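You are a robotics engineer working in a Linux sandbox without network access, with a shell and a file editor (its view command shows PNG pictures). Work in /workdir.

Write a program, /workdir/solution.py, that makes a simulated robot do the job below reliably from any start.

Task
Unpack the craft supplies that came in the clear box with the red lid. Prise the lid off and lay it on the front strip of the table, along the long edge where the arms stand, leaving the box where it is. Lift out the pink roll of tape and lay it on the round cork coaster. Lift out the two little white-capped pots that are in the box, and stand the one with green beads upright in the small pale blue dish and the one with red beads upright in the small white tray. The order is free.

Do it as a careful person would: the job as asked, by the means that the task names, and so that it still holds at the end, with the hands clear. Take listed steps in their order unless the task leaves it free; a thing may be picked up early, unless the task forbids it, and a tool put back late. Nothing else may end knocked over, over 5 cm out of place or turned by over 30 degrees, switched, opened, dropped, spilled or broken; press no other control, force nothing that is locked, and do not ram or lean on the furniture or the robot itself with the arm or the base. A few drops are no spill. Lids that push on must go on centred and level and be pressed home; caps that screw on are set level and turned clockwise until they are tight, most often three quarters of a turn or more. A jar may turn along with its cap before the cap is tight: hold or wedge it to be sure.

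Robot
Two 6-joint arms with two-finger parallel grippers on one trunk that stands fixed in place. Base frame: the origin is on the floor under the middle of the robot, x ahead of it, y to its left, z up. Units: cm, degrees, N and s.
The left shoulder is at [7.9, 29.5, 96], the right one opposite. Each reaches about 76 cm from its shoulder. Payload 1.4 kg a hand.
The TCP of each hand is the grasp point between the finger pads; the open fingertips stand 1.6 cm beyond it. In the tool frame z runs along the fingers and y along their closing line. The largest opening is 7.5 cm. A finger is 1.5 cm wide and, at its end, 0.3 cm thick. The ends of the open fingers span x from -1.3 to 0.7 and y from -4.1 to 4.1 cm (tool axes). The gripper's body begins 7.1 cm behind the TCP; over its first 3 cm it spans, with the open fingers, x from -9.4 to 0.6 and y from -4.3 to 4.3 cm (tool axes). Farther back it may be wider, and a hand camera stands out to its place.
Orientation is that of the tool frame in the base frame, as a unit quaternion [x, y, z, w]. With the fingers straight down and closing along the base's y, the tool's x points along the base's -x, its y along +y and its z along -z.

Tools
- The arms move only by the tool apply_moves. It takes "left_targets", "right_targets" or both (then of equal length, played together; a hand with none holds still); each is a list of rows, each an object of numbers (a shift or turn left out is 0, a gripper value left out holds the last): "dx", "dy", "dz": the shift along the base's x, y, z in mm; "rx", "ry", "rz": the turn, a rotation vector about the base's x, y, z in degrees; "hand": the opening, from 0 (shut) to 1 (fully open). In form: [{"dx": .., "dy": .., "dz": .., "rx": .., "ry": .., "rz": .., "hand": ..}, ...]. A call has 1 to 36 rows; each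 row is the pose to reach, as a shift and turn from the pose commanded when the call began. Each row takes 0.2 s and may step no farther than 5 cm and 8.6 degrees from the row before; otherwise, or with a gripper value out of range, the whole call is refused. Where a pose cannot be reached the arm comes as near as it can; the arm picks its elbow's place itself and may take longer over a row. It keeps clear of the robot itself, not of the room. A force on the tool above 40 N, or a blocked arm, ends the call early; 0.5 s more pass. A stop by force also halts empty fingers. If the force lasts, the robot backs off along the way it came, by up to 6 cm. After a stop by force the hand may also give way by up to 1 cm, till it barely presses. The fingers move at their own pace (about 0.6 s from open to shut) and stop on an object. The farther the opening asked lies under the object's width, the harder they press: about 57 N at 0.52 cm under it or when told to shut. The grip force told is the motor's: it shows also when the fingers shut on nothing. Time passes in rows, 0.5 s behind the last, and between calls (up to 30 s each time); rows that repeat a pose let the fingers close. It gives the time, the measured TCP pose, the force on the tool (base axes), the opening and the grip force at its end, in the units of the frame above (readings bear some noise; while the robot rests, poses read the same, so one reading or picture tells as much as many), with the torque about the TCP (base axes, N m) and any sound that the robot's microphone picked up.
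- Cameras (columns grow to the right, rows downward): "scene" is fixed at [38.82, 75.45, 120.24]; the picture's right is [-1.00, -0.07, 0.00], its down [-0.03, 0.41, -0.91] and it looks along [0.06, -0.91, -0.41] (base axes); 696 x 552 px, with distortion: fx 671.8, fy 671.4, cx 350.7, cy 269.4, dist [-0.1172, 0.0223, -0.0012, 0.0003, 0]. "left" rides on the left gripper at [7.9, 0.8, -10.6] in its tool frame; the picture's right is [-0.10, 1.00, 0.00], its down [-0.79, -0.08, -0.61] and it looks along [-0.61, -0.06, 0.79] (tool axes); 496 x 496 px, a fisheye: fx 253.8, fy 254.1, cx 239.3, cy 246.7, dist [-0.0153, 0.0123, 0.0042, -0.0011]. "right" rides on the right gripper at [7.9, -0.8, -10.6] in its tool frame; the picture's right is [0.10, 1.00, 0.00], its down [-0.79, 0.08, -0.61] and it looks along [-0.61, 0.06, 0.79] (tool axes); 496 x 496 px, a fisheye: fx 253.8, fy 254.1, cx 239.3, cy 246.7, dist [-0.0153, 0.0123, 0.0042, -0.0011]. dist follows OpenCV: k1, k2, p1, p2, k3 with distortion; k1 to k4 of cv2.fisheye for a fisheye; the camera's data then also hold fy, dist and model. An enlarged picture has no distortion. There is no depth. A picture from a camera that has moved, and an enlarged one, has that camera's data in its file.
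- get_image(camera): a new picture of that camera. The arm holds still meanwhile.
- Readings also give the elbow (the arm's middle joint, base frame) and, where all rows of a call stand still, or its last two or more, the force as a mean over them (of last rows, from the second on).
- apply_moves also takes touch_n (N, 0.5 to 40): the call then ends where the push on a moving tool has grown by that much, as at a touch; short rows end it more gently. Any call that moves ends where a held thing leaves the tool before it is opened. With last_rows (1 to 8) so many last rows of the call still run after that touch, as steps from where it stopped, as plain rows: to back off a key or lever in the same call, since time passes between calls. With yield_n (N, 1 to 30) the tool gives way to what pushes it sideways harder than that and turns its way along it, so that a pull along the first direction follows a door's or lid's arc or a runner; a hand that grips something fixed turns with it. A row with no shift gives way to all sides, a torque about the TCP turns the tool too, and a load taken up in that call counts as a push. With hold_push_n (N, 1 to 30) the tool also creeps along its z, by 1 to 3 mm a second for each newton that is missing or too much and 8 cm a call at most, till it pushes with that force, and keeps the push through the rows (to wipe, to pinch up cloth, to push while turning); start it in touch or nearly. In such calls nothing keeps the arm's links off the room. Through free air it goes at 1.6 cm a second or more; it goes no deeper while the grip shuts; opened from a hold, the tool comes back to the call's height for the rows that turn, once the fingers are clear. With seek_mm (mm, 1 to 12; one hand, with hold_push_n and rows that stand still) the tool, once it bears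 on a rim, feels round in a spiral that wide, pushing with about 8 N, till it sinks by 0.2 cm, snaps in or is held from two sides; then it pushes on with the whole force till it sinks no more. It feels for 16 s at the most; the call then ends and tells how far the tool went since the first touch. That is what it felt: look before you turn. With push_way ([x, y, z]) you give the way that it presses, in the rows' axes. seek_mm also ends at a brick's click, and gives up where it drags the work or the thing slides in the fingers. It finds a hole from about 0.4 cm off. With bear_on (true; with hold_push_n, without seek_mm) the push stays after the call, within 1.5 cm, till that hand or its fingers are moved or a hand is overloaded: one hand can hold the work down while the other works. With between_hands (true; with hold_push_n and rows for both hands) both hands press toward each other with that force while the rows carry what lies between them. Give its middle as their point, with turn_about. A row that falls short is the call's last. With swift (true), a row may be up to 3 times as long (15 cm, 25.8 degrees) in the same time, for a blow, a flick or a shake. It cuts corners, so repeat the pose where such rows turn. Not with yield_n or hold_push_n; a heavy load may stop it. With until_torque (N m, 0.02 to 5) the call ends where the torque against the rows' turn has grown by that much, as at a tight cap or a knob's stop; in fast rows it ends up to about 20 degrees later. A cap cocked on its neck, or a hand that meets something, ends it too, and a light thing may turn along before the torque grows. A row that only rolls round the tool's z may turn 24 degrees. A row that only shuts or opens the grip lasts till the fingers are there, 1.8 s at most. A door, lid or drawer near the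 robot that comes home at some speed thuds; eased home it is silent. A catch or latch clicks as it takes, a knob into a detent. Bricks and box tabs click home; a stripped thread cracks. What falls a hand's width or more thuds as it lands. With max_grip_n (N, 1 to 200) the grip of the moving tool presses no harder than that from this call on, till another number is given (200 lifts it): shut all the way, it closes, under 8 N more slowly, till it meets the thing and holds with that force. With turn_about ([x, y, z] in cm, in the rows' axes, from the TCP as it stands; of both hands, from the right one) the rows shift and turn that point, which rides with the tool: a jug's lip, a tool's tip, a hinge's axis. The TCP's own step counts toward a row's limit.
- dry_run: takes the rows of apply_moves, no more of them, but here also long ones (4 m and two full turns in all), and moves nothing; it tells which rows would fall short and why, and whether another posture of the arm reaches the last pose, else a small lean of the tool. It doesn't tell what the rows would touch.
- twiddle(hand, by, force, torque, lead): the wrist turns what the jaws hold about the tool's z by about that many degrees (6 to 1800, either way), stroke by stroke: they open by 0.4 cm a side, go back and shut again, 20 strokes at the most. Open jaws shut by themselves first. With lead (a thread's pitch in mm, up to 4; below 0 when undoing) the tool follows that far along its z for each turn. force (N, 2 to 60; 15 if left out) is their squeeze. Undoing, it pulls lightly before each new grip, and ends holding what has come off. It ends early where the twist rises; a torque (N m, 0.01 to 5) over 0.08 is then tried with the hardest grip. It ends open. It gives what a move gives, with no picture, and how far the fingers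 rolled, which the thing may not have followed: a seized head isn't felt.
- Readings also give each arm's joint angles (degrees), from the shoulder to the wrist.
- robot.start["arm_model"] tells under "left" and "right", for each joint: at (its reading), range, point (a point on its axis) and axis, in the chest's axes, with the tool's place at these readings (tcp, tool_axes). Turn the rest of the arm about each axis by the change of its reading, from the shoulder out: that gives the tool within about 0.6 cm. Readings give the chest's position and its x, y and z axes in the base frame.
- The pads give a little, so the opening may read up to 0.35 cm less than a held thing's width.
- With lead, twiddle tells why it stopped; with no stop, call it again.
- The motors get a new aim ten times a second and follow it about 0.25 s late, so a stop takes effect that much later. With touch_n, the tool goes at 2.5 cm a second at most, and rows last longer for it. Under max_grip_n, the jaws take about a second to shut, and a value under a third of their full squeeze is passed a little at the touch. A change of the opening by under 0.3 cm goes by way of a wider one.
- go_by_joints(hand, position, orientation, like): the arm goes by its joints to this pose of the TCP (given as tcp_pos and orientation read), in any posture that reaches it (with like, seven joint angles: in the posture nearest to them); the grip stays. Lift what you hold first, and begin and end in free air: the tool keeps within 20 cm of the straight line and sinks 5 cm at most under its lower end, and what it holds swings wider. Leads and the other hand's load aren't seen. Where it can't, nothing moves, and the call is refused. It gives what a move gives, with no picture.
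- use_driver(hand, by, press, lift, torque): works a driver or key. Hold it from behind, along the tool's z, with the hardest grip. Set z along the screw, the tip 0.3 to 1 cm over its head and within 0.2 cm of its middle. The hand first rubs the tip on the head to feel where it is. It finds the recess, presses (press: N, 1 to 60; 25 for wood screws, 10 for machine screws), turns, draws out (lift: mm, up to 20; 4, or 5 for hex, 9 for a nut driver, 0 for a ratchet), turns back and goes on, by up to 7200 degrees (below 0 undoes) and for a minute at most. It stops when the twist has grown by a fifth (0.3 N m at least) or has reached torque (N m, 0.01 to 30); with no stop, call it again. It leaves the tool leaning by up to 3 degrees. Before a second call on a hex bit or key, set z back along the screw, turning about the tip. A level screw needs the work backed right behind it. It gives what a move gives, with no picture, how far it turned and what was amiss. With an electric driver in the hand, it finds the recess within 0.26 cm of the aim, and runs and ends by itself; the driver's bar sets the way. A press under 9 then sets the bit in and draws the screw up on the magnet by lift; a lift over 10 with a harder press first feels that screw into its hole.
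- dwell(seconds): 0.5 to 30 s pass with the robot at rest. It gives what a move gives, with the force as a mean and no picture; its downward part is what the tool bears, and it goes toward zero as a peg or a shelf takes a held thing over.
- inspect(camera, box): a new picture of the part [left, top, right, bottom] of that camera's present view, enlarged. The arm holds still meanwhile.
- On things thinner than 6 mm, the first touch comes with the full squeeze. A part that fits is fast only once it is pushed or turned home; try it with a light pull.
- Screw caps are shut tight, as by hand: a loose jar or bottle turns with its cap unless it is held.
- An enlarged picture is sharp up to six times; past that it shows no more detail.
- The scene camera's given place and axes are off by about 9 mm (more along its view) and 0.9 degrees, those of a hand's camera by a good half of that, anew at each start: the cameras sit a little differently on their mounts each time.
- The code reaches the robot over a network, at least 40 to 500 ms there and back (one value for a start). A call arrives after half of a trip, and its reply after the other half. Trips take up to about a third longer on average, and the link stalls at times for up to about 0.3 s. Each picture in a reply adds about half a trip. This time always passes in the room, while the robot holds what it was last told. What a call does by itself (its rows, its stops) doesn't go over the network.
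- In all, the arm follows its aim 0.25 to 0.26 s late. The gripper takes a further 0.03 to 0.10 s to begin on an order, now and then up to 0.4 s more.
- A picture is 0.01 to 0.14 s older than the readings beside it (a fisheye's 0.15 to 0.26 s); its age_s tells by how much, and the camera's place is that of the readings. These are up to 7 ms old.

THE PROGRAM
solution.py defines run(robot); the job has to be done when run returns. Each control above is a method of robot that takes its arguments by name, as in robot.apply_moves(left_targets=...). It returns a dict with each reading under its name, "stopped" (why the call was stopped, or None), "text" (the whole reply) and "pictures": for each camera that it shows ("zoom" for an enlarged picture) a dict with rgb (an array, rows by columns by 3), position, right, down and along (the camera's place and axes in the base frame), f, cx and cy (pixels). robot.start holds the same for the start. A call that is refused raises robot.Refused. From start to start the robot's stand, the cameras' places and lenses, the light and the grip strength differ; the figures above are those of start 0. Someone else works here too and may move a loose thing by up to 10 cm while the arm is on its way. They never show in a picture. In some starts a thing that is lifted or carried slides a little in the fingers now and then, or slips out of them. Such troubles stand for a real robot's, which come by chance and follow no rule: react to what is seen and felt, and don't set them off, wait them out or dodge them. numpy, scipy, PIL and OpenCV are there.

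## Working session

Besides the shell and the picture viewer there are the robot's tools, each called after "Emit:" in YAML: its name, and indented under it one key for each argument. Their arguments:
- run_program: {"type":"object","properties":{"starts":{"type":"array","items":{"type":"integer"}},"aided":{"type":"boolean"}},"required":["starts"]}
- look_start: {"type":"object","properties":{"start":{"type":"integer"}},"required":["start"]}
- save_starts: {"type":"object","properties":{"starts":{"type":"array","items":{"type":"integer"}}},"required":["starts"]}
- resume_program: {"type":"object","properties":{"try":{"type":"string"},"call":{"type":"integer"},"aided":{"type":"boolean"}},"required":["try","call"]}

Start 0 reads:
time: 0.0
left_tcp_pos: [33.43, 21.11, 98.2]
left_orientation: [0.001, 1.0, 0.002, 0.003]
left_ft_force: [0.5, 0.4, -0.5]
left_torque: [-0.03, -0.03, -0.03]
left_opening: 7.49
left_grip_force: 0.0
left_joint angles: [15.8, 12.6, 0.0, 90.1, 77.2, 90.3, 15.7]
left_elbow: [13.49, 27.9, 121.8]
right_tcp_pos: [26.97, -4.82, 98.47]
right_orientation: [-0.001, 1.0, 0.0, 0.004]
right_ft_force: [-0.5, 0.3, 0.5]
right_torque: [-0.01, -0.03, 0.03]
right_opening: 7.49
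right_grip_force: 0.1
right_joint angles: [45.0, 18.6, 0.0, 81.7, 79.3, 90.3, 44.9]
right_elbow: [13.41, -22.62, 120.99]
chest position: [-0.0, 0.01, 96.0]
chest axes: [[1.0, -0.0002, 0.0], [0.0002, 1.0, 0.0], [0.0, 0.0, 1.0]]
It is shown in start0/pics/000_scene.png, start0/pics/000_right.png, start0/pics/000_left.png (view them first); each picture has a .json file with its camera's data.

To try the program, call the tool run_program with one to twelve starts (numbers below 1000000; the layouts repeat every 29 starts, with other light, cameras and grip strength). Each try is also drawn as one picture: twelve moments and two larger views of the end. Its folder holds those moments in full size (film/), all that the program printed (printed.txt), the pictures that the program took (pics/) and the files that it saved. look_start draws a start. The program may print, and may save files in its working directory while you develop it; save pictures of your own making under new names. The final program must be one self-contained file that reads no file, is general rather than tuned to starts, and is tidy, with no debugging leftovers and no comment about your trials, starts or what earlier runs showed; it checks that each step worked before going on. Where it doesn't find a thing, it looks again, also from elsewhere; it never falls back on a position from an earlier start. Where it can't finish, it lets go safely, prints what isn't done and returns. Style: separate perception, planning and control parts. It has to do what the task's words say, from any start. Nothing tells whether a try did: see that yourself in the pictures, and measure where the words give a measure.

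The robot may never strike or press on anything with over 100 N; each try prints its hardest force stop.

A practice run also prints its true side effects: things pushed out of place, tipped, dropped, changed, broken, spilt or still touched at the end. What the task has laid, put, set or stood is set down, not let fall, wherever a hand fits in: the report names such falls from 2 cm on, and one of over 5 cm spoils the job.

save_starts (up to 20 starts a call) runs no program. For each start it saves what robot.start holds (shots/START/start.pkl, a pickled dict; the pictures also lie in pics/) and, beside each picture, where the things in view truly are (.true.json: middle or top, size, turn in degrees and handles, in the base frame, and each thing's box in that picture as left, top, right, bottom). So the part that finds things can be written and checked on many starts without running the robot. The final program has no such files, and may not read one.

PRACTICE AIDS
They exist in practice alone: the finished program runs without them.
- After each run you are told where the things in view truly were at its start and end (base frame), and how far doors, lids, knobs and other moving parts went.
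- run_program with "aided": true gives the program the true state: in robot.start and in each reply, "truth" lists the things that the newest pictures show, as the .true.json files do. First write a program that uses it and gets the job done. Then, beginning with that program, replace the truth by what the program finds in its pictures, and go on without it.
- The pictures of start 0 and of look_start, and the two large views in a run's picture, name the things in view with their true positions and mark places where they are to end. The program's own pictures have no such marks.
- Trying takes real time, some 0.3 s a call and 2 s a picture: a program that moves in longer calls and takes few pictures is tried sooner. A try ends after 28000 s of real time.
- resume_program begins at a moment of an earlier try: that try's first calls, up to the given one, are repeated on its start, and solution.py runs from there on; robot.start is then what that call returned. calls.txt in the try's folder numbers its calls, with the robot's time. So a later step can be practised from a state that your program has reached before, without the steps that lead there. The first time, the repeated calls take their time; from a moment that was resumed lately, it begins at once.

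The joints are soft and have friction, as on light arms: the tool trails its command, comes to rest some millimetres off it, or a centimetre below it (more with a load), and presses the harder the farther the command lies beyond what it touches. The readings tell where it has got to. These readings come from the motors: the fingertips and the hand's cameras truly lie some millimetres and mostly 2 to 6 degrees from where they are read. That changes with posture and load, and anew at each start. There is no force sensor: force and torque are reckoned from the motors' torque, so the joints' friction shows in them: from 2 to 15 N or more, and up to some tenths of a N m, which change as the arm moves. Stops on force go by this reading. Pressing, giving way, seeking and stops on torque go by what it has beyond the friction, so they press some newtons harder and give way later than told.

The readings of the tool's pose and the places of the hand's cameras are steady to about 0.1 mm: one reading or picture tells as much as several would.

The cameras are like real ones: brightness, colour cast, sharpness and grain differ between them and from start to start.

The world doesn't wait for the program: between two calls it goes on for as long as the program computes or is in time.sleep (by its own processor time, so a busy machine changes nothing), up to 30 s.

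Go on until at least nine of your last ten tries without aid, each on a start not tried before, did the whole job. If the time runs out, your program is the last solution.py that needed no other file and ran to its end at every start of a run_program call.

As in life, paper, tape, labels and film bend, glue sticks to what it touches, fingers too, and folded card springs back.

```bash
cd /workdir; ls -laR . | head -50; cat start0/pics/*.json; nproc; free -g; python3 -c "import sys, numpy, scipy, cv2; print(sys.version, numpy.__version__, scipy.__version__, cv2.__version__)"; pip list 2>/dev/null
```

```text
.:
total 16
drwxr-xr-x  4 agent agent 4096 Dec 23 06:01 .
drwxr-xr-x 22 root  root  4096 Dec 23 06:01 ..
drwxr-xr-x  2 agent agent 4096 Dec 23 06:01 pics
drwxr-xr-x  3 agent agent 4096 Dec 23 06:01 start0

./pics:
total 8
drwxr-xr-x 2 agent agent 4096 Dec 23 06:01 .
drwxr-xr-x 4 agent agent 4096 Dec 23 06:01 ..

./start0:
total 12
drwxr-xr-x 3 agent agent 4096 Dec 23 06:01 .
drwxr-xr-x 4 agent agent 4096 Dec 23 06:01 ..
drwxr-xr-x 2 agent agent 4096 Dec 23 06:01 pics

./start0/pics:
total 1148
drwxr-xr-x 2 agent agent   4096 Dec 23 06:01 .
drwxr-xr-x 3 agent agent   4096 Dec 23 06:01 ..
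-rw-r--r-- 1 agent agent    272 Jan  1  1970 000_left.json
-rw-r--r-- 1 agent agent 314600 Jan  1  1970 000_left.png
-rw-r--r-- 1 agent agent    273 Jan  1  1970 000_right.json
-rw-r--r-- 1 agent agent 357403 Jan  1  1970 000_right.png
-rw-r--r-- 1 agent agent    276 Jan  1  1970 000_scene.json
-rw-r--r-- 1 agent agent 477744 Jan  1  1970 000_scene.png
{"position": [25.39, 21.94, 108.88], "right": [0.1003, 0.995, 0.0038], "down": [0.7843, -0.0813, 0.615], "along": [0.6123, -0.0587, -0.7885], "f": 253.8, "cx": 239.3, "cy": 246.7, "fy": 254.1, "dist": [-0.0153, 0.0123, 0.0042, -0.0011], "model": "fisheye", "age_s": 0.201}{"position": [18.85, -5.62, 109.03], "right": [-0.0979, 0.9952, -0.0011], "down": [0.7824, 0.0776, 0.618], "along": [0.6152, 0.0596, -0.7862], "f": 253.8, "cx": 239.3, "cy": 246.7, "fy": 254.1, "dist": [-0.0153, 0.0123, 0.0042, -0.0011], "model": "fisheye", "age_s": 0.234}{"position": [38.82, 75.45, 120.24], "right": [-0.9976, -0.0697, 0.0], "down": [-0.0288, 0.4124, -0.9105], "along": [0.0635, -0.9083, -0.4134], "f": 671.8, "cx": 350.7, "cy": 269.4, "fy": 671.4, "dist": [-0.1172, 0.0223, -0.0012, 0.0003, 0], "model": "radial", "age_s": 0.094}2
               total        used        free      shared  buff/cache   available
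Mem:               3           0           3           0           0           3
Swap:              0           0           0
3.13.15 (main, Aug  5 2026, 12:25:43) [GCC 15.3.0] 2.3.5 1.16.1 4.12.0
```

View /workdir/start0/pics/000_scene.png

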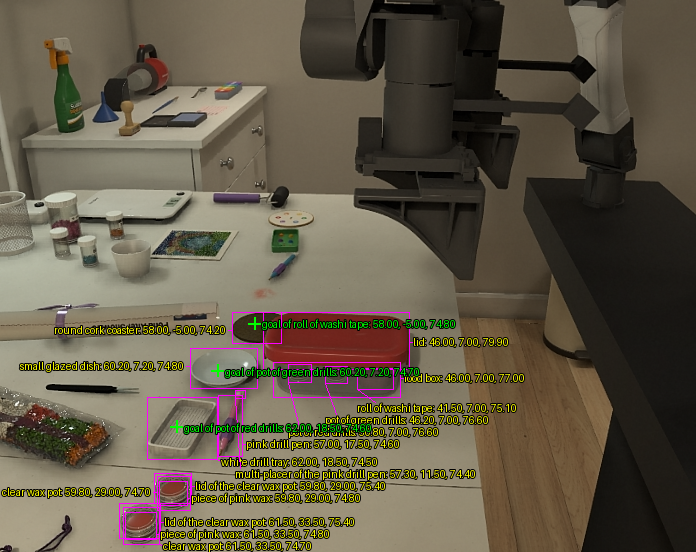

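View /workdir/start0/pics/000_right.png

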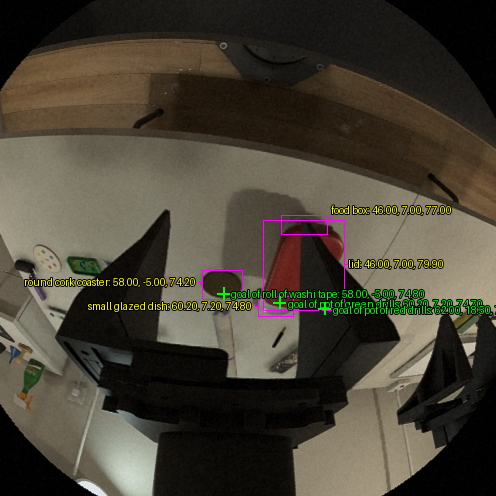

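View /workdir/start0/pics/000_left.png

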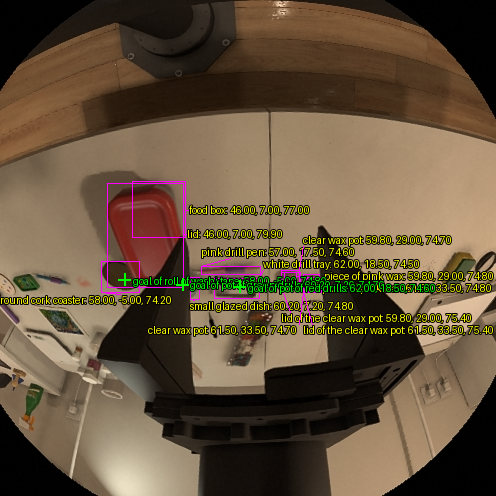

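Emit:
save_starts:
  starts: [0,1,2,3,4,5,6,7,8,9,10,11,12,13,14,15,16,17,18,19]

```text
shots/0: start.pkl, pics/000_scene.true.json, pics/000_right.true.json, pics/000_left.true.json
shots/1: start.pkl, pics/000_scene.true.json, pics/000_right.true.json, pics/000_left.true.json
shots/2: start.pkl, pics/000_scene.true.json, pics/000_right.true.json, pics/000_left.true.json
shots/3: start.pkl, pics/000_scene.true.json, pics/000_right.true.json, pics/000_left.true.json
shots/4: start.pkl, pics/000_scene.true.json, pics/000_right.true.json, pics/000_left.true.json
shots/5: start.pkl, pics/000_scene.true.json, pics/000_right.true.json, pics/000_left.true.json
shots/6: start.pkl, pics/000_scene.true.json, pics/000_right.true.json, pics/000_left.true.json
shots/7: start.pkl, pics/000_scene.true.json, pics/000_right.true.json, pics/000_left.true.json
shots/8: start.pkl, pics/000_scene.true.json, pics/000_right.true.json, pics/000_left.true.json
shots/9: start.pkl, pics/000_scene.true.json, pics/000_right.true.json, pics/000_left.true.json
shots/10: start.pkl, pics/000_scene.true.json, pics/000_right.true.json, pics/000_left.true.json
shots/11: start.pkl, pics/000_scene.true.json, pics/000_right.true.json, pics/000_left.true.json
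shots/12: start.pkl, pics/000_scene.true.json, pics/000_right.true.json, pics/000_left.true.json
shots/13: start.pkl, pics/000_scene.true.json, pics/000_right.true.json, pics/000_left.true.json
shots/14: start.pkl, pics/000_scene.true.json, pics/000_right.true.json, pics/000_left.true.json
shots/15: start.pkl, pics/000_scene.true.json, pics/000_right.true.json, pics/000_left.true.json
shots/16: start.pkl, pics/000_scene.true.json, pics/000_right.true.json, pics/000_left.true.json
shots/17: start.pkl, pics/000_scene.true.json, pics/000_right.true.json, pics/000_left.true.json
shots/18: start.pkl, pics/000_scene.true.json, pics/000_right.true.json, pics/000_left.true.json
shots/19: start.pkl, pics/000_scene.true.json, pics/000_right.true.json, pics/000_left.true.json
```

Emit:
save_starts:
  starts: [20,21,22,23,24,25,26,27,28]

```text
shots/20: start.pkl, pics/000_scene.true.json, pics/000_right.true.json, pics/000_left.true.json
shots/21: start.pkl, pics/000_scene.true.json, pics/000_right.true.json, pics/000_left.true.json
shots/22: start.pkl, pics/000_scene.true.json, pics/000_right.true.json, pics/000_left.true.json
shots/23: start.pkl, pics/000_scene.true.json, pics/000_right.true.json, pics/000_left.true.json
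shots/24: start.pkl, pics/000_scene.true.json, pics/000_right.true.json, pics/000_left.true.json
shots/25: start.pkl, pics/000_scene.true.json, pics/000_right.true.json, pics/000_left.true.json
shots/26: start.pkl, pics/000_scene.true.json, pics/000_right.true.json, pics/000_left.true.json
shots/27: start.pkl, pics/000_scene.true.json, pics/000_right.true.json, pics/000_left.true.json
shots/28: start.pkl, pics/000_scene.true.json, pics/000_right.true.json, pics/000_left.true.json
```

```bash
cd /workdir; ls shots/0 shots/0/pics; cat shots/0/pics/000_scene.true.json; echo; python3 -c "
import pickle,pprint
d=pickle.load(open('shots/0/start.pkl','rb'))
for k,v in d.items():
    if k=='pictures':
        for c,p in v.items(): print(c,{a:(b if a!='rgb' else b.shape) for a,b in p.items()})
    else: print(k,':',v)
"
```

```text
shots/0:
pics
start.pkl

shots/0/pics:
000_left.json
000_left.png
000_left.true.json
000_right.json
000_right.png
000_right.true.json
000_scene.json
000_scene.png
000_scene.true.json
{"time_s": 0.0, "things": [{"name": "food box", "centre": [46.0, 7.0, 77.0], "size": [16.2, 9.0, 6.1], "yaw": 0.0, "tilt": 0, "foot_top_z": [74.0, 80.1], "box": [273, 362, 400, 397]}, {"name": "roll of washi tape", "centre": [41.5, 7.0, 75.1], "size": [4.4, 4.2, 1.5], "yaw": -90.0, "tilt": 0, "foot_top_z": [74.4, 75.9], "box": [357, 368, 393, 389]}, {"name": "round cork coaster", "centre": [58.0, -5.0, 74.2], "size": [8.2, 8.2, 0.5], "yaw": -90.0, "tilt": 0, "foot_top_z": [74.0, 74.5], "box": [232, 312, 281, 343]}, {"name": "pot of green drills", "centre": [46.2, 7.0, 76.6], "size": [2.7, 2.7, 4.5], "yaw": -90.0, "tilt": 0, "foot_top_z": [74.4, 78.9], "box": [325, 366, 347, 383]}, {"name": "small glazed dish", "centre": [60.2, 7.2, 74.8], "size": [8.2, 8.0, 1.6], "yaw":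 -90.0, "tilt": 0, "foot_top_z": [74.0, 75.6], "box": [190, 348, 257, 388]}, {"name": "pot of red drills", "centre": [50.8, 7.0, 76.6], "size": [2.7, 2.7, 4.5], "yaw": -90.0, "tilt": 0, "foot_top_z": [74.4, 78.9], "box": [288, 364, 311, 382]}, {"name": "white drill tray", "centre": [62.0, 18.5, 74.5], "size": [8.8, 4.8, 1.1], "yaw": -96.0, "tilt": 0, "foot_top_z": [74.0, 75.1], "box": [147, 397, 217, 459]}, {"name": "lid", "centre": [46.0, 7.0, 79.9], "size": [17.0, 9.8, 1.7], "yaw": 0.0, "tilt": 0, "foot_top_z": [79.1, 80.8], "box": [263, 312, 409, 369]}, {"name": "pink drill pen", "centre": [57.0, 17.5, 74.6], "size": [11.4, 1.4, 1.2], "yaw": -87.0, "tilt": 2, "foot_top_z": [73.8, 75.4], "box": [218, 395, 242, 456]}, {"name": "multi-placer of the pink drill pen", "centre": [57.3, 11.5, 74.4], "size": [1.6, 1.0, 0.8], "yaw": -87.0, "tilt": 2, "foot_top_z": [74.0, 74.8], "box": [235, 390, 245, 398]}, {"name": "lid of the clear wax pot", "centre": [59.8, 29.0, 75.4], "size": [3.4, 3.4, 0.8], "yaw": -90.0, "tilt": 0, "foot_top_z": [75.0, 75.8], "box": [154, 473, 191, 503]}, {"name": "piece of pink wax", "centre": [59.8, 29.0, 74.8], "size": [2.6, 2.6, 0.7], "yaw": -40.0, "tilt": 0, "foot_top_z": [74.4, 75.1], "box": [159, 481, 187, 505]}, {"name": "clear wax pot", "centre": [59.8, 29.0, 74.7], "size": [3.0, 3.0, 1.5], "yaw": -90.0, "tilt": 0, "foot_top_z": [74.0, 75.5], "box": [157, 476, 190, 510]}, {"name": "lid of the clear wax pot", "centre": [61.5, 33.5, 75.4], "size": [3.4, 3.4, 0.8], "yaw": -90.0, "tilt": 0, "foot_top_z": [75.0, 75.8], "box": [119, 503, 160, 538]}, {"name": "piece of pink wax", "centre": [61.5, 33.5, 74.8], "size": [2.6, 2.6, 0.7], "yaw": -65.0, "tilt": 0, "foot_top_z": [74.4, 75.1], "box": [125, 512, 156, 539]}, {"name": "clear wax pot", "centre": [61.5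, 33.5, 74.7], "size": [3.0, 3.0, 1.5], "yaw": -90.0, "tilt": 0, "foot_top_z": [74.0, 75.5], "box": [123, 507, 159, 544]}]}
stopped : None
text : time: 0.0
left_tcp_pos: [33.43, 21.11, 98.2]
left_orientation: [0.001, 1.0, 0.002, 0.003]
left_ft_force: [0.5, 0.4, -0.5]
left_torque: [-0.03, -0.03, -0.03]
left_opening: 7.49
left_grip_force: 0.0
left_joint angles: [15.8, 12.6, 0.0, 90.1, 77.2, 90.3, 15.7]
left_elbow: [13.49, 27.9, 121.8]
right_tcp_pos: [26.97, -4.82, 98.47]
right_orientation: [-0.001, 1.0, 0.0, 0.004]
right_ft_force: [-0.5, 0.3, 0.5]
right_torque: [-0.01, -0.03, 0.03]
right_opening: 7.49
right_grip_force: 0.1
right_joint angles: [45.0, 18.6, 0.0, 81.7, 79.3, 90.3, 44.9]
right_elbow: [13.41, -22.62, 120.99]
chest position: [-0.0, 0.01, 96.0]
chest axes: [[1.0, -0.0002, 0.0], [0.0002, 1.0, 0.0], [0.0, 0.0, 1.0]]
time : 0.0
left_tcp_pos : [33.43, 21.11, 98.2]
left_orientation : [0.001, 1.0, 0.002, 0.003]
left_ft_force : [0.5, 0.4, -0.5]
left_torque : [-0.03, -0.03, -0.03]
left_opening : 7.49
left_grip_force : 0.0
left_joint angles : [15.8, 12.6, 0.0, 90.1, 77.2, 90.3, 15.7]
left_elbow : [13.49, 27.9, 121.8]
right_tcp_pos : [26.97, -4.82, 98.47]
right_orientation : [-0.001, 1.0, 0.0, 0.004]
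right_ft_force : [-0.5, 0.3, 0.5]
right_torque : [-0.01, -0.03, 0.03]
right_opening : 7.49
right_grip_force : 0.1
right_joint angles : [45.0, 18.6, 0.0, 81.7, 79.3, 90.3, 44.9]
right_elbow : [13.41, -22.62, 120.99]
chest position : [-0.0, 0.01, 96.0]
chest axes : [[1.0, -0.0002, 0.0], [0.0002, 1.0, 0.0], [0.0, 0.0, 1.0]]
scene {'position': array([ 38.82,  75.45, 120.24]), 'right': array([-0.9976, -0.0697,  0.    ]), 'down': array([-0.0288,  0.4124, -0.9105]), 'along': array([ 0.0635, -0.9083, -0.4134]), 'f': 671.8, 'cx': 350.7, 'cy': 269.4, 'fy': 671.4, 'dist': array([-0.1172,  0.0223, -0.0012,  0.0003,  0.    ]), 'model': 'radial', 'age_s': 0.094, 'rgb': (552, 696, 3)}
right {'position': array([ 18.85,  -5.62, 109.03]), 'right': array([-0.0979,  0.9952, -0.0011]), 'down': array([0.7824, 0.0776, 0.618 ]), 'along': array([ 0.6152,  0.0596, -0.7862]), 'f': 253.8, 'cx': 239.3, 'cy': 246.7, 'fy': 254.1, 'dist': array([-0.0153,  0.0123,  0.0042, -0.0011]), 'model': 'fisheye', 'age_s': 0.234, 'rgb': (496, 496, 3)}
left {'position': array([ 25.39,  21.94, 108.88]), 'right': array([0.1003, 0.995 , 0.0038]), 'down': array([ 0.7843, -0.0813,  0.615 ]), 'along': array([ 0.6123, -0.0587, -0.7885]), 'f': 253.8, 'cx': 239.3, 'cy': 246.7, 'fy': 254.1, 'dist': array([-0.0153,  0.0123,  0.0042, -0.0011]), 'model': 'fisheye', 'age_s': 0.201, 'rgb': (496, 496, 3)}
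arm_model : {'left': {'at': [15.78, 12.59, 0.0, 90.08, 77.16, 90.34, 15.7], 'range': [[-148.0, 173.0], [-88.0, 118.0], [0.0, 0.0], [2.0, 175.0], [-88.0, 88.0], [2.0, 178.0], [-118.0, 118.0]], 'point': [[6.0, 30.0, -4.09], [7.92, 29.45, 0.0], [7.92, 29.45, 0.0], [13.46, 27.89, 25.77], [37.73, 21.03, 26.25], [41.55, 19.95, 18.86], [37.77, 21.04, 15.32]], 'axis': [[0.0, 0.0, -1.0], [0.272, 0.9623, 0.0], [0.0, 0.0, 0.0], [0.272, 0.9623, 0.0], [0.272, 0.9623, 0.0], [0.9623, -0.272, 0.003], [-0.0045, -0.0049, 1.0]], 'slides': [False, False, False, False, False, False, False], 'tcp': [33.43, 21.12, 2.2], 'tool_axes': [[-1.0, 0.0013, -0.0045], [0.0013, 1.0, 0.005], [0.0045, 0.0049, -1.0]]}, 'right': {'at': [44.96, 18.61, 0.0, 81.71, 79.32, 90.29, 44.87], 'range': [[-148.0, 173.0], [-88.0, 118.0], [0.0, 0.0], [2.0, 175.0], [-88.0, 88.0], [2.0, 178.0], [-118.0, 118.0]], 'point': [[6.0, -30.0, -4.09], [7.41, -28.59, 0.0], [7.41, -28.59, 0.0], [13.38, -22.63, 25.02], [31.19, -4.84, 26.53], [34.02, -2.02, 19.16], [31.26, -4.81, 15.6]], 'axis': [[0.0, 0.0, 1.0], [-0.7066, 0.7076, 0.0], [0.0, 0.0, 0.0], [-0.7066, 0.7076, 0.0], [-0.7066, 0.7076, 0.0], [-0.7076, -0.7066, -0.0063], [0.0081, 0.0008, -1.0]], 'slides': [False, False, False, False, False, False, False], 'tcp': [26.96, -4.8, 2.47], 'tool_axes': [[-1.0, -0.0015, -0.0081], [-0.0015, 1.0, 0.0008], [0.0081, 0.0008, -1.0]]}}
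```

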